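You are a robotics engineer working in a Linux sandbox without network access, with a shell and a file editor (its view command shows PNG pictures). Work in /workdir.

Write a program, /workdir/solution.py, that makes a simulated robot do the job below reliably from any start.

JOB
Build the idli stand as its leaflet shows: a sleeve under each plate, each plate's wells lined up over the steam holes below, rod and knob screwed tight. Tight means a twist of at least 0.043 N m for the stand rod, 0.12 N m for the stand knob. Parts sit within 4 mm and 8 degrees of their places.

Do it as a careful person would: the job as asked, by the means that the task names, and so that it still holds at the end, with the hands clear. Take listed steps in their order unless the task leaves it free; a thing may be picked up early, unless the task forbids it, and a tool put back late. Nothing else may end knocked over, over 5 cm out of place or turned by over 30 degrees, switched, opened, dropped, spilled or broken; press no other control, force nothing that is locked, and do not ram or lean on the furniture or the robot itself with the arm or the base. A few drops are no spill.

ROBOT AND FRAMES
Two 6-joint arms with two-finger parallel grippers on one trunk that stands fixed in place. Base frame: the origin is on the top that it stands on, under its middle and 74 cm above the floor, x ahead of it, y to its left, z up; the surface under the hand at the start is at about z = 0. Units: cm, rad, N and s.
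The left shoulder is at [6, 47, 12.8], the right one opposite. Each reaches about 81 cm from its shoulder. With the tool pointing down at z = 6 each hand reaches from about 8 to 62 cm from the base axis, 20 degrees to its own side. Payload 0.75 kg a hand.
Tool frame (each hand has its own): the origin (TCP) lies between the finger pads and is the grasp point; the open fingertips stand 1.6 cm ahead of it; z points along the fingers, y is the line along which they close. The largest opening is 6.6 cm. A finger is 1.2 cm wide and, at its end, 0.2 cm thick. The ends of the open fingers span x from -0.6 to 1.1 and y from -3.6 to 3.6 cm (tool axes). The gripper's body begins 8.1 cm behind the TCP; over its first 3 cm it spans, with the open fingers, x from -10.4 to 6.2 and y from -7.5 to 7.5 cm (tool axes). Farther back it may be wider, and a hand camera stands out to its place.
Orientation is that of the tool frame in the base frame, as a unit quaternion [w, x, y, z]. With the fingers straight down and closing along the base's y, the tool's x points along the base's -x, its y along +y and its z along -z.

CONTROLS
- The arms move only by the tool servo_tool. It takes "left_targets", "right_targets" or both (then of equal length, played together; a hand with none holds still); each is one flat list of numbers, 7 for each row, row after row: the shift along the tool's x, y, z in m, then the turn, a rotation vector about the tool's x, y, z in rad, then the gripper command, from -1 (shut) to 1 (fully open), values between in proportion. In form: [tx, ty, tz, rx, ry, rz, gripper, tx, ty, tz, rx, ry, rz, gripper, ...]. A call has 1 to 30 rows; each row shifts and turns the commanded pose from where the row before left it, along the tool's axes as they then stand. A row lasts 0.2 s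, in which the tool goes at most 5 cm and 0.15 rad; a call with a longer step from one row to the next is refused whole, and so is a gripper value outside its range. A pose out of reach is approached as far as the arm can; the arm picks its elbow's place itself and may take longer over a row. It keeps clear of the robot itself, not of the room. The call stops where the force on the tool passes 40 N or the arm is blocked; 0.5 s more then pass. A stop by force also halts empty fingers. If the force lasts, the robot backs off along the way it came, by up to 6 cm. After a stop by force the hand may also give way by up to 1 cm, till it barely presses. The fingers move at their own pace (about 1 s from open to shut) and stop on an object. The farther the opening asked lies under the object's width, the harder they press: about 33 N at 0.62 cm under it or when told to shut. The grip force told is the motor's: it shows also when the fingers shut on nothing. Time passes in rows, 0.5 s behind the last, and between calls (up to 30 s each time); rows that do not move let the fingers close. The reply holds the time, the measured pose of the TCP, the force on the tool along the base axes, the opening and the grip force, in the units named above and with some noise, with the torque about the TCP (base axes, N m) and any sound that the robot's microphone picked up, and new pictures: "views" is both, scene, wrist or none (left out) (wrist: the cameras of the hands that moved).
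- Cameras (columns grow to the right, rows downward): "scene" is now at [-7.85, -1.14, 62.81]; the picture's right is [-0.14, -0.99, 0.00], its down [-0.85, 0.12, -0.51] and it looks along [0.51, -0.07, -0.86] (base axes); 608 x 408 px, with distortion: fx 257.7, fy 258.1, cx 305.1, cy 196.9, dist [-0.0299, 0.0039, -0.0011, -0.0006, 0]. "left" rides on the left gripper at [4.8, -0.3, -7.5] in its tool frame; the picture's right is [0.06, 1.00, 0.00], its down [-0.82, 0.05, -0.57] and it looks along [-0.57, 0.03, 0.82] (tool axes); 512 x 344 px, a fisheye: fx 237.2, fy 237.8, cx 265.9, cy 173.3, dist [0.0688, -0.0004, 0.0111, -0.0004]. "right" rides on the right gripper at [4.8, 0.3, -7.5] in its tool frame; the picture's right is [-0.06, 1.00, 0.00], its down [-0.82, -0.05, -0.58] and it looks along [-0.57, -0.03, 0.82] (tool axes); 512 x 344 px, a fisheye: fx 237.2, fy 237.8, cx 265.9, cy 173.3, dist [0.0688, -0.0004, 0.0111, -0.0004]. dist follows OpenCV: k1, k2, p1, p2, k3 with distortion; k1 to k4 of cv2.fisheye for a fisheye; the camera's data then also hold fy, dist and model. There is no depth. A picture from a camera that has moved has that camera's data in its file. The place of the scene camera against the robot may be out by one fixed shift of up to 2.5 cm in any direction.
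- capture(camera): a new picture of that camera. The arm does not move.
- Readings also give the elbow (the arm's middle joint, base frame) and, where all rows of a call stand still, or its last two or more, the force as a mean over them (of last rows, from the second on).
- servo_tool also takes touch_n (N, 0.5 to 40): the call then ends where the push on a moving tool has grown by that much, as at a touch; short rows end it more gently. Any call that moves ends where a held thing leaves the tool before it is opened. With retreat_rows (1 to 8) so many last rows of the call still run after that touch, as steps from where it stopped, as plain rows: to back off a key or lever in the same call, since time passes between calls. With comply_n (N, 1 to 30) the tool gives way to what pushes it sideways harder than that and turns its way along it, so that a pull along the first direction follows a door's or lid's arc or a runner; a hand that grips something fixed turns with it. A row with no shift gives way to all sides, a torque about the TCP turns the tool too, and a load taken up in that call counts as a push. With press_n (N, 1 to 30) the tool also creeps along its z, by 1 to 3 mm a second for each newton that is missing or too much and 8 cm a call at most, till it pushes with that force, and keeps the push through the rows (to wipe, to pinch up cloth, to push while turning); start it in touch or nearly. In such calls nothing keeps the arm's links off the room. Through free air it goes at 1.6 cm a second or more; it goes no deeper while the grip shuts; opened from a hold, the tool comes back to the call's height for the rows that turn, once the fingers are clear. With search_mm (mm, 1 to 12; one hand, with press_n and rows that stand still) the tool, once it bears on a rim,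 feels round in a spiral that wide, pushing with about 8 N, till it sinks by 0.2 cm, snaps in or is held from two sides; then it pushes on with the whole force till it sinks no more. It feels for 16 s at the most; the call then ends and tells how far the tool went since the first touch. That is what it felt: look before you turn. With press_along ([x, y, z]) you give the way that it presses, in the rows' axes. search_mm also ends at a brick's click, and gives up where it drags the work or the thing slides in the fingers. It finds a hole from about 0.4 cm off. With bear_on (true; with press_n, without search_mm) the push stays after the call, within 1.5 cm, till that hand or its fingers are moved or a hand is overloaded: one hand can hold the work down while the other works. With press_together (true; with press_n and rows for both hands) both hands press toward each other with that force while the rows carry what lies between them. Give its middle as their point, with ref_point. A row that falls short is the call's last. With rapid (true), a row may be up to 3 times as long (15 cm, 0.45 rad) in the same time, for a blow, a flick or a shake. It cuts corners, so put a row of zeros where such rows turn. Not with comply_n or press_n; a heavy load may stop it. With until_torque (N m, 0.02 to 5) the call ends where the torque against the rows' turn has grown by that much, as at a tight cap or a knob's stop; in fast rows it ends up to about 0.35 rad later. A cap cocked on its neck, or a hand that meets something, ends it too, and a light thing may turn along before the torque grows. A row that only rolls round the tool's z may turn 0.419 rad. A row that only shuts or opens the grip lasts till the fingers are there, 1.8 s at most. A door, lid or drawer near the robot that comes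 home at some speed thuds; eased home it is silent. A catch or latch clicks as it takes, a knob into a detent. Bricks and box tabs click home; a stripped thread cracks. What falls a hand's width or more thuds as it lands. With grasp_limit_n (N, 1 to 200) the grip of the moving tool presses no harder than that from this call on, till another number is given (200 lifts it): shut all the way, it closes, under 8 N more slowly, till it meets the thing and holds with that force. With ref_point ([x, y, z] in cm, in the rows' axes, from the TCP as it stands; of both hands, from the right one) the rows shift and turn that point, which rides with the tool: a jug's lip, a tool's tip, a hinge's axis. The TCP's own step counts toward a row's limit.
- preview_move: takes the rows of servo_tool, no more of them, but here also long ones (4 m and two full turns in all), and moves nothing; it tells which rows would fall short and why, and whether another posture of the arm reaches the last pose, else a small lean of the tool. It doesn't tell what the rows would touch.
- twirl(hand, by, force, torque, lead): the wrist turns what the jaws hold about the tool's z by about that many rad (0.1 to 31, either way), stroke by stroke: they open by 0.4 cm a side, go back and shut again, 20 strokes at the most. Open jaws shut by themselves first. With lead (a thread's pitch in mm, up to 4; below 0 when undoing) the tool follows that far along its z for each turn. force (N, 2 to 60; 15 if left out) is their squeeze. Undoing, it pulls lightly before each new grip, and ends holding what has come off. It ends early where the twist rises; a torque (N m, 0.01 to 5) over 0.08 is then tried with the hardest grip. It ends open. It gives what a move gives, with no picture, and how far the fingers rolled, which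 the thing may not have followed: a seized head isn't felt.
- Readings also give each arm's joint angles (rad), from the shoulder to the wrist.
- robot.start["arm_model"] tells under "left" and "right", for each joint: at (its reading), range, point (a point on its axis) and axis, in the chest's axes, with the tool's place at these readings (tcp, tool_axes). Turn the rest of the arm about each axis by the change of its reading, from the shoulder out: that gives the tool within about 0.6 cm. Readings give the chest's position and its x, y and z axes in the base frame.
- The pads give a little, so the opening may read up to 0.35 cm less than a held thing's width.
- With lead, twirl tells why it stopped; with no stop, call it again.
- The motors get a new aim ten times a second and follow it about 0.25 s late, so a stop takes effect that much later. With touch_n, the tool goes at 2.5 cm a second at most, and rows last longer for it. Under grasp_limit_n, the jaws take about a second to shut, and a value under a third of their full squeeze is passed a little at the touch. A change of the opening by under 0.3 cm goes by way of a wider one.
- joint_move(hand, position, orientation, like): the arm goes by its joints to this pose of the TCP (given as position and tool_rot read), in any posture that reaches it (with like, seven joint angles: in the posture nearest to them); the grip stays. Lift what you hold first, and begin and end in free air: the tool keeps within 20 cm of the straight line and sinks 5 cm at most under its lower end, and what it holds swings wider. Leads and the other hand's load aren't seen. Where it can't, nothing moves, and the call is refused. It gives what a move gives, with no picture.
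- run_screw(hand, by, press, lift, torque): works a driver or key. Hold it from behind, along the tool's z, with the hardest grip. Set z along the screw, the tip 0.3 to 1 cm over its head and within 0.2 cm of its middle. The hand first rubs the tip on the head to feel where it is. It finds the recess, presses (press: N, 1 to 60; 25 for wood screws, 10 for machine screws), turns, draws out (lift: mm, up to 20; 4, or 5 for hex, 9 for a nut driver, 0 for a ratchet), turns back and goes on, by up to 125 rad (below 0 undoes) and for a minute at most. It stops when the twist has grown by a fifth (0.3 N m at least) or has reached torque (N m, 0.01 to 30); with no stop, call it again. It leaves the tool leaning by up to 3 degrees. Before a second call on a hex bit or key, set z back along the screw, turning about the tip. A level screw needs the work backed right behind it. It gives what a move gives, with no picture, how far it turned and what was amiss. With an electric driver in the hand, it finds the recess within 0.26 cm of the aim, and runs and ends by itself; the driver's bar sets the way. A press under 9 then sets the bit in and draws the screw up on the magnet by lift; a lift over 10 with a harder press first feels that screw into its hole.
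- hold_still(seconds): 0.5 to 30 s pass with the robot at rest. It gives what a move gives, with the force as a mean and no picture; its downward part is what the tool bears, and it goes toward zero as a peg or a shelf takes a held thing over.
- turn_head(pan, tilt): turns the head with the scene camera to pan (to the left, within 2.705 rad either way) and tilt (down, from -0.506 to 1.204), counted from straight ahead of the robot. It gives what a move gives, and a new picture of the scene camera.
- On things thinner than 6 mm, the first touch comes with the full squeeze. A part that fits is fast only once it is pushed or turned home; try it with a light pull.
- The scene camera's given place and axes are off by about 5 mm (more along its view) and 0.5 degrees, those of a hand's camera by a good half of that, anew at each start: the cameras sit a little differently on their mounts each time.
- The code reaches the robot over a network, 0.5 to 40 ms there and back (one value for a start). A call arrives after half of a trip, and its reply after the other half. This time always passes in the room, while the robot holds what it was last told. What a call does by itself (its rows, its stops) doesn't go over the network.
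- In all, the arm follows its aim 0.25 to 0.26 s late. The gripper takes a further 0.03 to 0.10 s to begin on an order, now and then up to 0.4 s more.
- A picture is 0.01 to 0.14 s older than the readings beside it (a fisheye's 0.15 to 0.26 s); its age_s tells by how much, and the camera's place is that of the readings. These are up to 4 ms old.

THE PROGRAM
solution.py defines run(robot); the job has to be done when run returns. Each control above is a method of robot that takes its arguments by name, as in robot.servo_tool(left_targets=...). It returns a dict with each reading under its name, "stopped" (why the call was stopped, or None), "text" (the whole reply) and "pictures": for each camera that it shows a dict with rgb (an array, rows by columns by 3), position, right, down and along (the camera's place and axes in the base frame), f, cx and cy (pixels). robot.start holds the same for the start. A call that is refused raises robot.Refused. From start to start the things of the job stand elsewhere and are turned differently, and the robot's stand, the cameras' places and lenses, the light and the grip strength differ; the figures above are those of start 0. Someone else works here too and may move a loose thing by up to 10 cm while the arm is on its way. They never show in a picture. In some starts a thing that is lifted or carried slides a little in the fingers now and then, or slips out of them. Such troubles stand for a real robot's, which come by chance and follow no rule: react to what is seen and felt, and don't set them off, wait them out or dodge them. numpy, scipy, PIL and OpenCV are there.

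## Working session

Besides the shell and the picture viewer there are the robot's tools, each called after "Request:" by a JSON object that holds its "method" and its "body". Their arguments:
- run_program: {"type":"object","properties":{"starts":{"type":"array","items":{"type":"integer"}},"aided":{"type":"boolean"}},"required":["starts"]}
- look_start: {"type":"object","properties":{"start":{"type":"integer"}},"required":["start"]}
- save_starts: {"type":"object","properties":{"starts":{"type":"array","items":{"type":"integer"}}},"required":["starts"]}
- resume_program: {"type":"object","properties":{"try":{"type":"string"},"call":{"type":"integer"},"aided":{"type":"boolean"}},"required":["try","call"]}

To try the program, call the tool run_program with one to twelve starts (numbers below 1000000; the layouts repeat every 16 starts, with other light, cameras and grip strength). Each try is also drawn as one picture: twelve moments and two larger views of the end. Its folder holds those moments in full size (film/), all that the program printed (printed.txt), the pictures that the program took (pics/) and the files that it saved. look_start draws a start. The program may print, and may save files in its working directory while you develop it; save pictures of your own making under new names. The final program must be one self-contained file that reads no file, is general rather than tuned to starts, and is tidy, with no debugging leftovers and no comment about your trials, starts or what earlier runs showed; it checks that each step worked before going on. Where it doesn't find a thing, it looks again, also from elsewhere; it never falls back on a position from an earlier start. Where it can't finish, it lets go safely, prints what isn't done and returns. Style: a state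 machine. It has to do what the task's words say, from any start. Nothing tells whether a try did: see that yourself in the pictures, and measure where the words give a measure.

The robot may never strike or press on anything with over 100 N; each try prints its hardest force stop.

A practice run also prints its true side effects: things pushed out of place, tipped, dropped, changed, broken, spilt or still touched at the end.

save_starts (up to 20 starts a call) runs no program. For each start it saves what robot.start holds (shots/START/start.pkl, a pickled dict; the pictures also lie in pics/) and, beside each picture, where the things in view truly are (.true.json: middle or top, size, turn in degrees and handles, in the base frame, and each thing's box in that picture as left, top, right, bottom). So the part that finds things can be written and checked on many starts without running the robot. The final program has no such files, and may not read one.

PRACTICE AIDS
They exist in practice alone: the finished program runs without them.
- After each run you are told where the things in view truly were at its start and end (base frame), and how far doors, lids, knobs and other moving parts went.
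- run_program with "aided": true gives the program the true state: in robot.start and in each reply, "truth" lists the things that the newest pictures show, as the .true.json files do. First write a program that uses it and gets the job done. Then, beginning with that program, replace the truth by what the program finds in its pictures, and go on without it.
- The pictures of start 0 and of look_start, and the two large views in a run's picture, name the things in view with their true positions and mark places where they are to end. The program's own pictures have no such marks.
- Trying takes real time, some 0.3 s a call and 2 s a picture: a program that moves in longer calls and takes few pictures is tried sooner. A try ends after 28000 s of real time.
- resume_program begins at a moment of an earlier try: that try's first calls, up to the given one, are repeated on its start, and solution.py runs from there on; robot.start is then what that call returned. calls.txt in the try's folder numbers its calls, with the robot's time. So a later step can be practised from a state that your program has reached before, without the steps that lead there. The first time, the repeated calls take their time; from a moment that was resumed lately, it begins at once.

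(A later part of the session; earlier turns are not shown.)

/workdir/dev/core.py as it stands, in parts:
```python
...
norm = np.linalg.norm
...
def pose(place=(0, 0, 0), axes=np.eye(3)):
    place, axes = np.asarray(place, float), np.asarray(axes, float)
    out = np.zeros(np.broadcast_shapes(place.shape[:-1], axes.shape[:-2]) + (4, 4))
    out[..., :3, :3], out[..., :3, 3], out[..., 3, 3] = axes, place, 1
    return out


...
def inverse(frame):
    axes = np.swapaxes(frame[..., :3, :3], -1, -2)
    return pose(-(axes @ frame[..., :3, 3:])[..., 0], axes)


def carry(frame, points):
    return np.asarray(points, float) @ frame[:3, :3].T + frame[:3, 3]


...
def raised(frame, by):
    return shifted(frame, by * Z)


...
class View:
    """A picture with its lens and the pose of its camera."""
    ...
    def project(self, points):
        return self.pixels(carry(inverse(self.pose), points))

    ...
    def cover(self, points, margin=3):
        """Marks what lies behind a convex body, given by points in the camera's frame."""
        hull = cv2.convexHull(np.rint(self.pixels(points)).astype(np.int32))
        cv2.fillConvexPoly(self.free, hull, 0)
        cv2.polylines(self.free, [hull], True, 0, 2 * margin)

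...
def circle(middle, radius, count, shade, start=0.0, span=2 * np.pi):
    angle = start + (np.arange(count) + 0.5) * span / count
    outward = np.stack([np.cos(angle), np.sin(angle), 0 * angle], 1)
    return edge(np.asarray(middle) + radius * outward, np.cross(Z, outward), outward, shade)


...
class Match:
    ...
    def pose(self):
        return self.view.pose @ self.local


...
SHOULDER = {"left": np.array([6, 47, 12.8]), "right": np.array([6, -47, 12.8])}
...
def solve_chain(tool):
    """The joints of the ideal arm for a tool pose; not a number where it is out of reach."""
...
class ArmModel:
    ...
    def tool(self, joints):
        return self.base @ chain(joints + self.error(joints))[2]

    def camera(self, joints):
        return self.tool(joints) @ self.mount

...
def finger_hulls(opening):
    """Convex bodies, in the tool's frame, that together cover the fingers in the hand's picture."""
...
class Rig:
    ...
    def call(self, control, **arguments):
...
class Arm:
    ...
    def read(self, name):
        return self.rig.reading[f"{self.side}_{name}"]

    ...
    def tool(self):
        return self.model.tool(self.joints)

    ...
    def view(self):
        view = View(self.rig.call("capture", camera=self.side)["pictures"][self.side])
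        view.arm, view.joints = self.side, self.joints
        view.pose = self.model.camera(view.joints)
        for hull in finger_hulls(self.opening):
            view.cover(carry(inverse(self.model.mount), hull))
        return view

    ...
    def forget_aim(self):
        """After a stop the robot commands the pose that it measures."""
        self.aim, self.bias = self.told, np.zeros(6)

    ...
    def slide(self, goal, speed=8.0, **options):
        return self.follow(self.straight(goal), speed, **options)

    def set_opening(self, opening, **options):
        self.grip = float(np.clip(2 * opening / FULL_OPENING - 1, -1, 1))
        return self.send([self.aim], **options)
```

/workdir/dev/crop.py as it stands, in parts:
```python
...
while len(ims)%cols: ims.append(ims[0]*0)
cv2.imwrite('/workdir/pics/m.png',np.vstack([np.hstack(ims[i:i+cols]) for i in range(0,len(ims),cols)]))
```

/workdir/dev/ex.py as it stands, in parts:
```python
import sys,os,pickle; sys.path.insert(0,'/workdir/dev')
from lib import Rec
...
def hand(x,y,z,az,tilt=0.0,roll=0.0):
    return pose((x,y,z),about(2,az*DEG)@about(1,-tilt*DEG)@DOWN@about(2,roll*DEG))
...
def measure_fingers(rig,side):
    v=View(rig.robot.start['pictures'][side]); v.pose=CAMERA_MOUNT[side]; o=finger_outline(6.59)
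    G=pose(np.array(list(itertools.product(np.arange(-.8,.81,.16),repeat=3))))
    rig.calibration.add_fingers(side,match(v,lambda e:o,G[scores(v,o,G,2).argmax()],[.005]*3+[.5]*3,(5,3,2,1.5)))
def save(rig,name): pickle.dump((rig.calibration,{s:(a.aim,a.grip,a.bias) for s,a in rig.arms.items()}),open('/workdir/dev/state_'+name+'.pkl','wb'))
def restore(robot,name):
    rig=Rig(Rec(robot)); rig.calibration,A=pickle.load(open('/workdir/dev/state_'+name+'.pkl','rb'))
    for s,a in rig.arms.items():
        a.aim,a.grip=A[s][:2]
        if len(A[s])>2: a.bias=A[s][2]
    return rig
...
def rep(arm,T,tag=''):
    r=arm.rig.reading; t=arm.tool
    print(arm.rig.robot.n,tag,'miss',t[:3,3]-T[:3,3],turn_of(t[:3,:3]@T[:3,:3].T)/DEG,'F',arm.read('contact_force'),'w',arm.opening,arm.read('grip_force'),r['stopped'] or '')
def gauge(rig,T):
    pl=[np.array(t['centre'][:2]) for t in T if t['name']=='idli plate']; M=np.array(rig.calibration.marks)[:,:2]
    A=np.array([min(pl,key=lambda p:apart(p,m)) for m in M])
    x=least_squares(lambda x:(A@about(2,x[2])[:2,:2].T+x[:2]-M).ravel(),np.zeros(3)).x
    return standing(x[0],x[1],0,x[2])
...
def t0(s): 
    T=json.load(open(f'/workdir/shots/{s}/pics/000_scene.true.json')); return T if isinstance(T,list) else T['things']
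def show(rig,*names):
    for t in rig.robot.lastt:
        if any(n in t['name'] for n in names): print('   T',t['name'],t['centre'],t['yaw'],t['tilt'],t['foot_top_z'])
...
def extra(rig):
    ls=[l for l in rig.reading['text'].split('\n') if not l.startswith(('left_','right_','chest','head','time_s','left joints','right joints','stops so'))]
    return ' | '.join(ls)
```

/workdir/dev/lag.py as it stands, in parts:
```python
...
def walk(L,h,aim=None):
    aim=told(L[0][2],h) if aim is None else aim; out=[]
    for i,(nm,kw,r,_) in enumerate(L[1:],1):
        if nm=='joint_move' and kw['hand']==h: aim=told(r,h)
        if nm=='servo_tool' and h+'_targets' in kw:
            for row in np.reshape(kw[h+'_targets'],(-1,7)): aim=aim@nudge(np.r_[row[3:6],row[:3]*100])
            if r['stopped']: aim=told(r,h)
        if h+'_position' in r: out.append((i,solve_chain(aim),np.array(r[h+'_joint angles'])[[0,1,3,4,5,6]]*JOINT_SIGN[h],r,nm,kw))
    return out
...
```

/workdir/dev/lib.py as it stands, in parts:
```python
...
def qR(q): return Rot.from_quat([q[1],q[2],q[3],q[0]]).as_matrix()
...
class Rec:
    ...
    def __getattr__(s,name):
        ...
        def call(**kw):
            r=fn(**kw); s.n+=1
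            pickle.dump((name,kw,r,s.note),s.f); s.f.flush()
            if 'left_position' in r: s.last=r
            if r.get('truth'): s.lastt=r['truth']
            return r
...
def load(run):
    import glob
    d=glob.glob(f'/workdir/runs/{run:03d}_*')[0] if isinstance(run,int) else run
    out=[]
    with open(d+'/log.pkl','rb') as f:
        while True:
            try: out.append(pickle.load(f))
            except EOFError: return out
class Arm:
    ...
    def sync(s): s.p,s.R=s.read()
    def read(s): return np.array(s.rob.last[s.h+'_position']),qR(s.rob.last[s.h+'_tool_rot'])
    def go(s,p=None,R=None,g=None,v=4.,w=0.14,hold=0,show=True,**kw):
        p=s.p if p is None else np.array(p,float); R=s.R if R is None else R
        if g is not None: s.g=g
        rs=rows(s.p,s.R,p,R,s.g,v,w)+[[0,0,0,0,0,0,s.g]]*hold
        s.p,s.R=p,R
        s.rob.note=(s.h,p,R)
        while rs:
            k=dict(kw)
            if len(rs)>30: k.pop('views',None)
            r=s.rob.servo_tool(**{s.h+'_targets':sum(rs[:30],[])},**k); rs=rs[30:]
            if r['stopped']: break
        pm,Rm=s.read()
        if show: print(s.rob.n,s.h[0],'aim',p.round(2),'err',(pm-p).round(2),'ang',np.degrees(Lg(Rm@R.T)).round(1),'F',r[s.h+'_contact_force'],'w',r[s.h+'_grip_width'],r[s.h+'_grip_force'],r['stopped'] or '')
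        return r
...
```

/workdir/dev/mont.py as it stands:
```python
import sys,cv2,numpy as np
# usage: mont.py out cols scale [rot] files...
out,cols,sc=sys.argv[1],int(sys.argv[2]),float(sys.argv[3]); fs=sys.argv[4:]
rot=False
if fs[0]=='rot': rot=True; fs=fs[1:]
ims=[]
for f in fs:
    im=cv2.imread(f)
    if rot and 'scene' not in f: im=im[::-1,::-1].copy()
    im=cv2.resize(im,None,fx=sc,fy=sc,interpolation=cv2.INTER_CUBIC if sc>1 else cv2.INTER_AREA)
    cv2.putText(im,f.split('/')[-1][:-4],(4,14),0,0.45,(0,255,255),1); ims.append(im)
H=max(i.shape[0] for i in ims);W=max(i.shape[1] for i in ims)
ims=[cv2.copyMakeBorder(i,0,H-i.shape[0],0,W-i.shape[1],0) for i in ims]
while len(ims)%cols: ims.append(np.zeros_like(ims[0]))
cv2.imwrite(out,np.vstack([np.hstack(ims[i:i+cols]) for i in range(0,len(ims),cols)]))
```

```bash
cd /workdir; cat > dev/ov.py <<'E'
import sys,pickle,json; sys.path.insert(0,'/workdir/dev')
from lib import load,qR
from ex import *
def toldq(r,h): return solve_chain(pose(r[h+'_position']-SHOULDER[h],qR(r[h+'_tool_rot'])))
def views(run,cal,cover=True):
    "all hand views of a run: (call, view, truth, reading)"
    L=load('/workdir/runs/'+run); last=L[0][2]; out=[]
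    for i,(nm,kw,r,_) in enumerate(L):
        if 'left_position' in r: last=r
        for h,p in r.get('pictures',{}).items():
            if h=='scene' or i==0: continue
            v=View(p); v.arm=h; v.joints=toldq(last,h); m=cal.models[h]; v.pose=m.camera(v.joints); v.tool=m.tool(v.joints); v.opening=last[h+'_grip_width']
            if cover:
                for hull in finger_hulls(v.opening): v.cover(carry(inverse(m.mount),hull))
            out.append((i,v,r.get('truth'),last))
    return out
def calof(name): return pickle.load(open('/workdir/dev/state_'+name+'.pkl','rb'))[0]
class Fake: pass
def gaugeof(cal,T): f=Fake(); f.calibration=cal; return gauge(f,T)
def tile(v,centre,pts=(),half=60,size=400,label=''):
    "zoomed crop round a 3-D point with projected points, turned upright"
    c=v.project(np.array(centre,float)); s=size/(2*half); sg=-1 if v.fisheye else 1
    M=np.array([[sg*s,0,size/2-sg*s*c[0]],[0,sg*s,size/2-sg*s*c[1]]])
    im=cv2.warpAffine(v.rgb.astype(np.uint8)[...,::-1].copy(),M,(size,size),flags=cv2.INTER_CUBIC)
    for k,P in enumerate(pts):
        if len(P)==0: continue
        P=np.asarray(P); px=v.project(P) if P.shape[1]==3 else P
        for p in px@M[:,:2].T+M[:,2]:
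            if np.isfinite(p).all(): cv2.circle(im,(int(p[0]*8),int(p[1]*8)),8,[(0,0,255),(0,255,0),(0,255,255),(255,0,255),(255,255,0)][k%5],-1,cv2.LINE_AA,3)
    cv2.putText(im,str(label),(4,14),0,.45,(0,255,255),1); return im
def sheet(ims,cols,f='/workdir/pics/m.png'):
    ims=list(ims)
    while len(ims)%cols: ims.append(ims[0]*0)
    cv2.imwrite(f,np.vstack([np.hstack(ims[i:i+cols]) for i in range(0,len(ims),cols)]))
def ring(c,r,n=24): return circle(np.array(c,float),r,n,0)[:,:3]
E
cat > dev/t1.py <<'E'
from ov import *
cal=calof('cal0'); G=gaugeof(cal,t0(0)); f=carry(G,[29.8,6.6,0]); ims=[]
V=views('009_start0',cal)+views('006_start0',cal)
for i,v,T,r in V:
    p=v.project(f+[0,0,1]); d=norm(v.eye-f)
    if 30<p[0]<480 and 5<p[1]<340 and d<32: ims.append(tile(v,f+[0,0,1],[ring(f+[0,0,1.8],1.25,12),ring(f+[0,0,1.0],5.8),ring(f,5.8)],half=237*7/d,size=500,label=i))
sheet(ims[:6],3)
E
cd dev; python3 t1.py
```

```text
(no output)
```

View /workdir/pics/m.png

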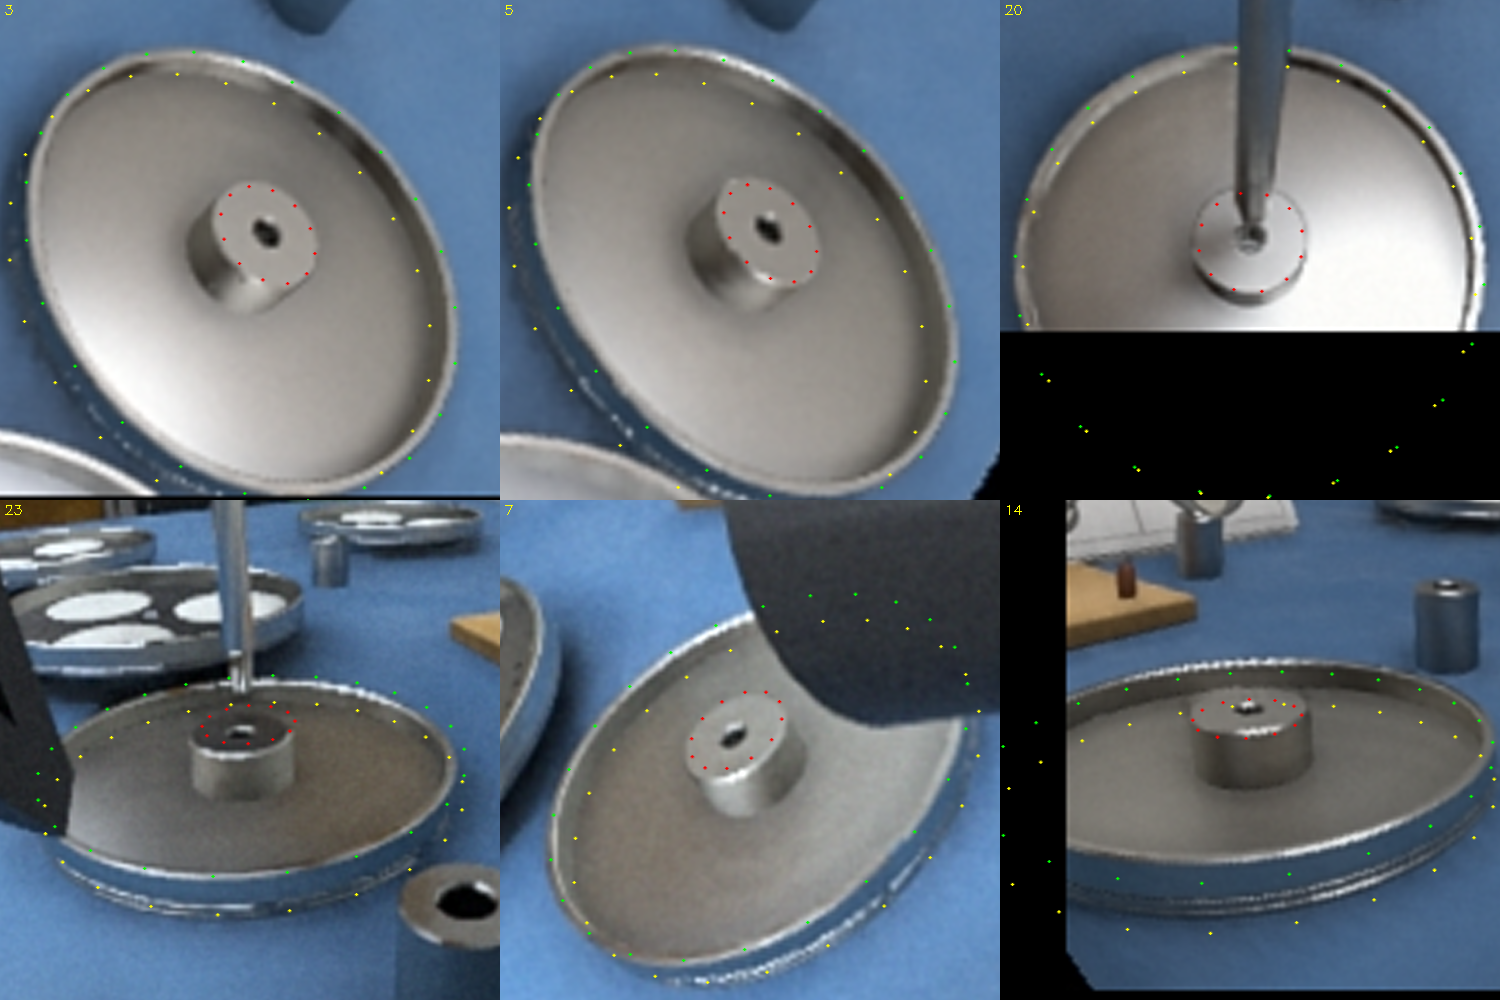

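```bash
cd /workdir; cat > solution.py <<'E'
import sys; sys.path.insert(0,'/workdir/dev')
from ex import *
def run(robot):
    rig=restore(robot,'rod1'); L,R=rig.arms['left'],rig.arms['right']; G=gauge(rig,t0(0)); L.forget_aim()
    foot=carry(G,[29.8,6.6,0]); R.view(); show(rig,'rod','foot'); T=L.tool
    for d in (.3,.6,.9):
        L.slide(raised(T,-d),3,free=False); rep(L,T,d); print(extra(rig))
    R.view(); show(rig,'rod','foot')
    L.slide(raised(L.tool,.05),3,free=False)
    L.set_opening(3.5); R.view(); show(rig,'rod','foot')
    L.slide(raised(L.tool,7)); L.view(); show(rig,'rod','foot')
    T=hand(foot[0],foot[1],25,-60,0); L.slide(T); L.view()
    for z in (22,20.5): T=hand(foot[0],foot[1],z,-60,0); L.slide(T,5); rep(L,T)
    L.view(); show(rig,'rod','foot'); save(rig,'rod3'); print('saved',rig.robot.n)
    for k in range(3):
        t=rig.reading['time_s']
        rig.call('twirl',hand='left',by=20.,force=15.,torque=0.07,lead=1.0); rep(L,T); print(rig.reading['time_s']-t,extra(rig),L.read('moment'),L.read('joint angles')); R.view(); show(rig,'rod','foot')
E
```

```text
(no output)
```

Request:
{"method": "resume_program", "body": {"try": "012_start0", "call": 89, "aided": true}}

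```text
start 0: the program ran to its end; ended at 329 s after 21 calls; force stops 0; side effects: idli rod is still touched; picture: runs/018_start0/film.png
truly, at the start (base frame, cm): idli stand foot middle [29.8, 6.6, 0.9], turned -90.0 degrees; spacer sleeve middle [30.9, -3.2, 1.4], turned -56.0 degrees; idli plate middle [29.2, 21.0, 1.2], turned -90.0 degrees; spacer sleeve middle [17.9, 7.9, 1.4], turned -7.0 degrees; idli plate middle [28.7, -20.2, 1.2], turned -68.0 degrees; spacer sleeve middle [41.0, 28.7, 1.4], turned -178.0 degrees; idli plate middle [25.3, 39.4, 1.2], turned -17.0 degrees; spacer sleeve middle [13.3, -8.1, 1.4], turned -135.0 degrees; idli plate middle [26.3, -43.8, 1.2], turned 135.0 degrees; spacer sleeve middle [47.9, -7.0, 1.4], turned 36.0 degrees; idli plate middle [50.0, 39.5, 1.2], turned -3.0 degrees; spacer sleeve middle [13.7, 6.1, 1.4], turned -176.0 degrees; idli plate middle [48.3, -31.2, 1.2], turned 93.0 degrees; stand rod middle [46.0, 14.4, 11.6], turned -91.0 degrees; stand knob middle [13.5, -19.7, 1.6], turned 64.0 degrees; sleeve holder middle [46.1, 7.3, 2.0], turned -91.0 degrees
truly, at the end (base frame, cm): idli stand foot middle [31.4, 7.7, 1.0], turned 174.0 degrees; spacer sleeve middle [30.9, -3.2, 1.4], turned -56.0 degrees; idli plate middle [29.2, 21.0, 1.2], turned -90.0 degrees; spacer sleeve middle [17.9, 7.9, 1.4], turned -7.0 degrees; idli plate middle [28.7, -20.2, 1.2], turned -68.0 degrees; spacer sleeve middle [41.0, 28.7, 1.4], turned -178.0 degrees; idli plate middle [25.3, 39.4, 1.2], turned -17.0 degrees; spacer sleeve middle [13.3, -8.1, 1.4], turned -135.0 degrees; idli plate middle [26.3, -43.8, 1.2], turned 135.0 degrees; spacer sleeve middle [47.9, -7.0, 1.4], turned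 36.0 degrees; idli plate middle [50.0, 39.5, 1.2], turned -3.0 degrees; spacer sleeve middle [13.7, 6.1, 1.4], turned -176.0 degrees; idli plate middle [48.3, -31.2, 1.2], turned 93.0 degrees; stand rod middle [31.2, 7.7, 11.5], turned -71.0 degrees; stand knob middle [13.5, -19.7, 1.6], turned 64.0 degrees; sleeve holder middle [46.0, 7.3, 2.0], turned -91.0 degrees
   T idli stand foot [29.8, 6.7, 0.9] -91.0 0 [0.0, 1.8]
   T stand rod [29.8, 6.7, 11.8] -105.0 0 [1.2, 22.4]
2 0.3 miss [-0.01 -0.09 -0.04] [-0.1   0.06 -0.01] F [-3.6, 3.0, 10.4] w 0.69 32.7 

3 0.6 miss [ 0.06 -0.18 -0.05] [-0.41 -0.05 -0.18] F [-2.3, 3.4, 13.5] w 0.69 32.7 

4 0.9 miss [ 0.08 -0.22 -0.08] [-1.04 -0.5  -0.2 ] F [-1.5, 2.6, 16.9] w 0.69 33.2 

   T idli stand foot [29.9, 6.5, 0.9] -90.0 0 [0.0, 1.8]
   T stand rod [29.9, 6.5, 11.8] -105.0 0 [1.2, 22.3]
   T idli stand foot [29.9, 6.5, 0.9] -90.0 0 [0.0, 1.8]
   T stand rod [29.9, 6.5, 11.8] -105.0 0 [1.2, 22.3]
   T idli stand foot [29.9, 6.5, 0.9] -90.0 0 [0.0, 1.8]
   T stand rod [29.9, 6.5, 11.8] -105.0 0 [1.2, 22.3]
13  miss [ 0.09 -0.13 -0.2 ] [ 0.28  0.17 -0.01] F [3.1, -6.0, 2.4] w 3.49 0.1 
14  miss [-0.04  0.05 -0.14] [0.28 0.17 0.09] F [3.4, -4.9, 1.7] w 3.49 0.0 
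   T idli stand foot [29.9, 6.5, 0.9] -90.0 0 [0.0, 1.8]
   T stand rod [29.9, 6.5, 11.8] -105.0 0 [1.2, 22.3]
saved 15
16  miss [ 0.69  0.04 -2.53] [   0.76   -1.2  -148.28] F [1.8, -1.1, 0.4] w 6.59 0.1 
71.80000000000001 fingers rolled: 12.043 | strokes: 5 [0.07, 0.03, 0.03] [1.054, 0.375, 0.0, 1.22, -0.04, 1.494, -2.592]
   T idli stand foot [30.6, 6.6, 0.9] 133.0 0 [0.0, 1.8]
   T stand rod [30.6, 6.6, 11.7] -70.0 0 [1.2, 22.3]
18  miss [ 0.93  0.19 -4.3 ] [   2.16   -0.29 -146.06] F [1.3, -1.8, 0.7] w 3.39 0.0 
67.19999999999999 fingers rolled: 12.584 | strokes: 6 [0.03, 0.02, 0.03] [1.058, 0.382, 0.0, 1.269, -0.059, 1.442, -2.548]
   T idli stand foot [31.1, 6.8, 0.9] 149.0 0 [0.0, 1.8]
   T stand rod [31.1, 6.8, 11.6] -64.0 0 [1.1, 22.2]
20  miss [ 1.4   1.04 -6.09] [   2.81    0.27 -143.23] F [2.4, -1.7, 1.3] w 3.39 0.0 
74.29999999999998 fingers rolled: 18.85 | strokes: 7 [0.07, 0.13, 0.04] [1.044, 0.379, 0.0, 1.335, -0.07, 1.388, -2.508]
   T idli stand foot [31.4, 7.7, 1.0] 174.0 1 [0.0, 2.0]
   T stand rod [31.2, 7.7, 11.5] -71.0 1 [0.9, 22.1]
```

```bash
cd /workdir
grep -n "twirl" runs/018_start0/calls.txt; python3 dev/mont.py pics/m.png 3 1 rot $(ls runs/018_start0/pics/*.png | tail -9)
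```

```text
105:105 187.9 s twirl
107:107 255.1 s twirl
109:109 329.4 s twirl
```

View /workdir/pics/m.png

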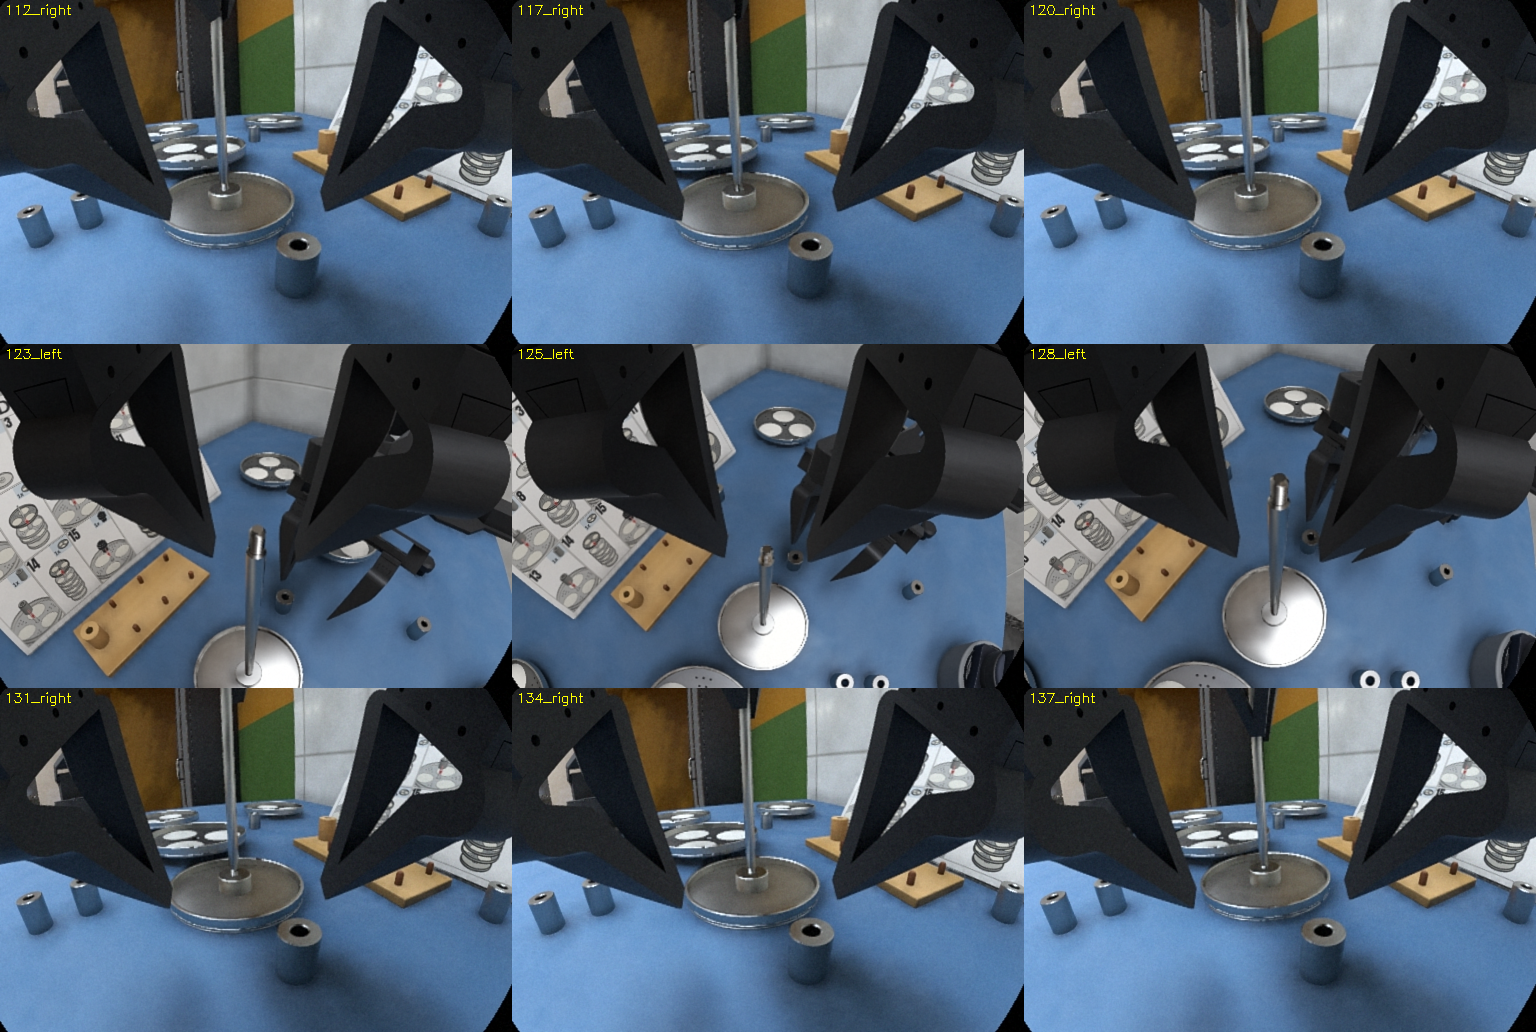

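```bash
cd /workdir && wc -l src/*.py dev/*.py && cat solution.py
```

```text
  111 src/10_geometry.py
  189 src/20_camera.py
   83 src/30_model.py
   97 src/40_parts.py
   82 src/50_calibration.py
  135 src/60_arm.py
    4 dev/build.py
  697 dev/core.py
    9 dev/crop.py
   45 dev/ex.py
   22 dev/fing.py
   33 dev/fing2.py
   25 dev/fit0.py
   68 dev/fit1.py
   45 dev/fit2.py
   31 dev/fr1.py
   27 dev/k2.py
   41 dev/kin.py
   18 dev/lag.py
    3 dev/lag2.py
    8 dev/lag3.py
   88 dev/lib.py
   15 dev/mont.py
   35 dev/ov.py
   19 dev/planv.py
   24 dev/side.py
    7 dev/t1.py
   46 dev/tcal.py
 2007 total
import sys; sys.path.insert(0,'/workdir/dev')
from ex import *
def run(robot):
    rig=restore(robot,'rod1'); L,R=rig.arms['left'],rig.arms['right']; G=gauge(rig,t0(0)); L.forget_aim()
    foot=carry(G,[29.8,6.6,0]); R.view(); show(rig,'rod','foot'); T=L.tool
    for d in (.3,.6,.9):
        L.slide(raised(T,-d),3,free=False); rep(L,T,d); print(extra(rig))
    R.view(); show(rig,'rod','foot')
    L.slide(raised(L.tool,.05),3,free=False)
    L.set_opening(3.5); R.view(); show(rig,'rod','foot')
    L.slide(raised(L.tool,7)); L.view(); show(rig,'rod','foot')
    T=hand(foot[0],foot[1],25,-60,0); L.slide(T); L.view()
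    for z in (22,20.5): T=hand(foot[0],foot[1],z,-60,0); L.slide(T,5); rep(L,T)
    L.view(); show(rig,'rod','foot'); save(rig,'rod3'); print('saved',rig.robot.n)
    for k in range(3):
        t=rig.reading['time_s']
        rig.call('twirl',hand='left',by=20.,force=15.,torque=0.07,lead=1.0); rep(L,T); print(rig.reading['time_s']-t,extra(rig),L.read('moment'),L.read('joint angles')); R.view(); show(rig,'rod','foot')
```

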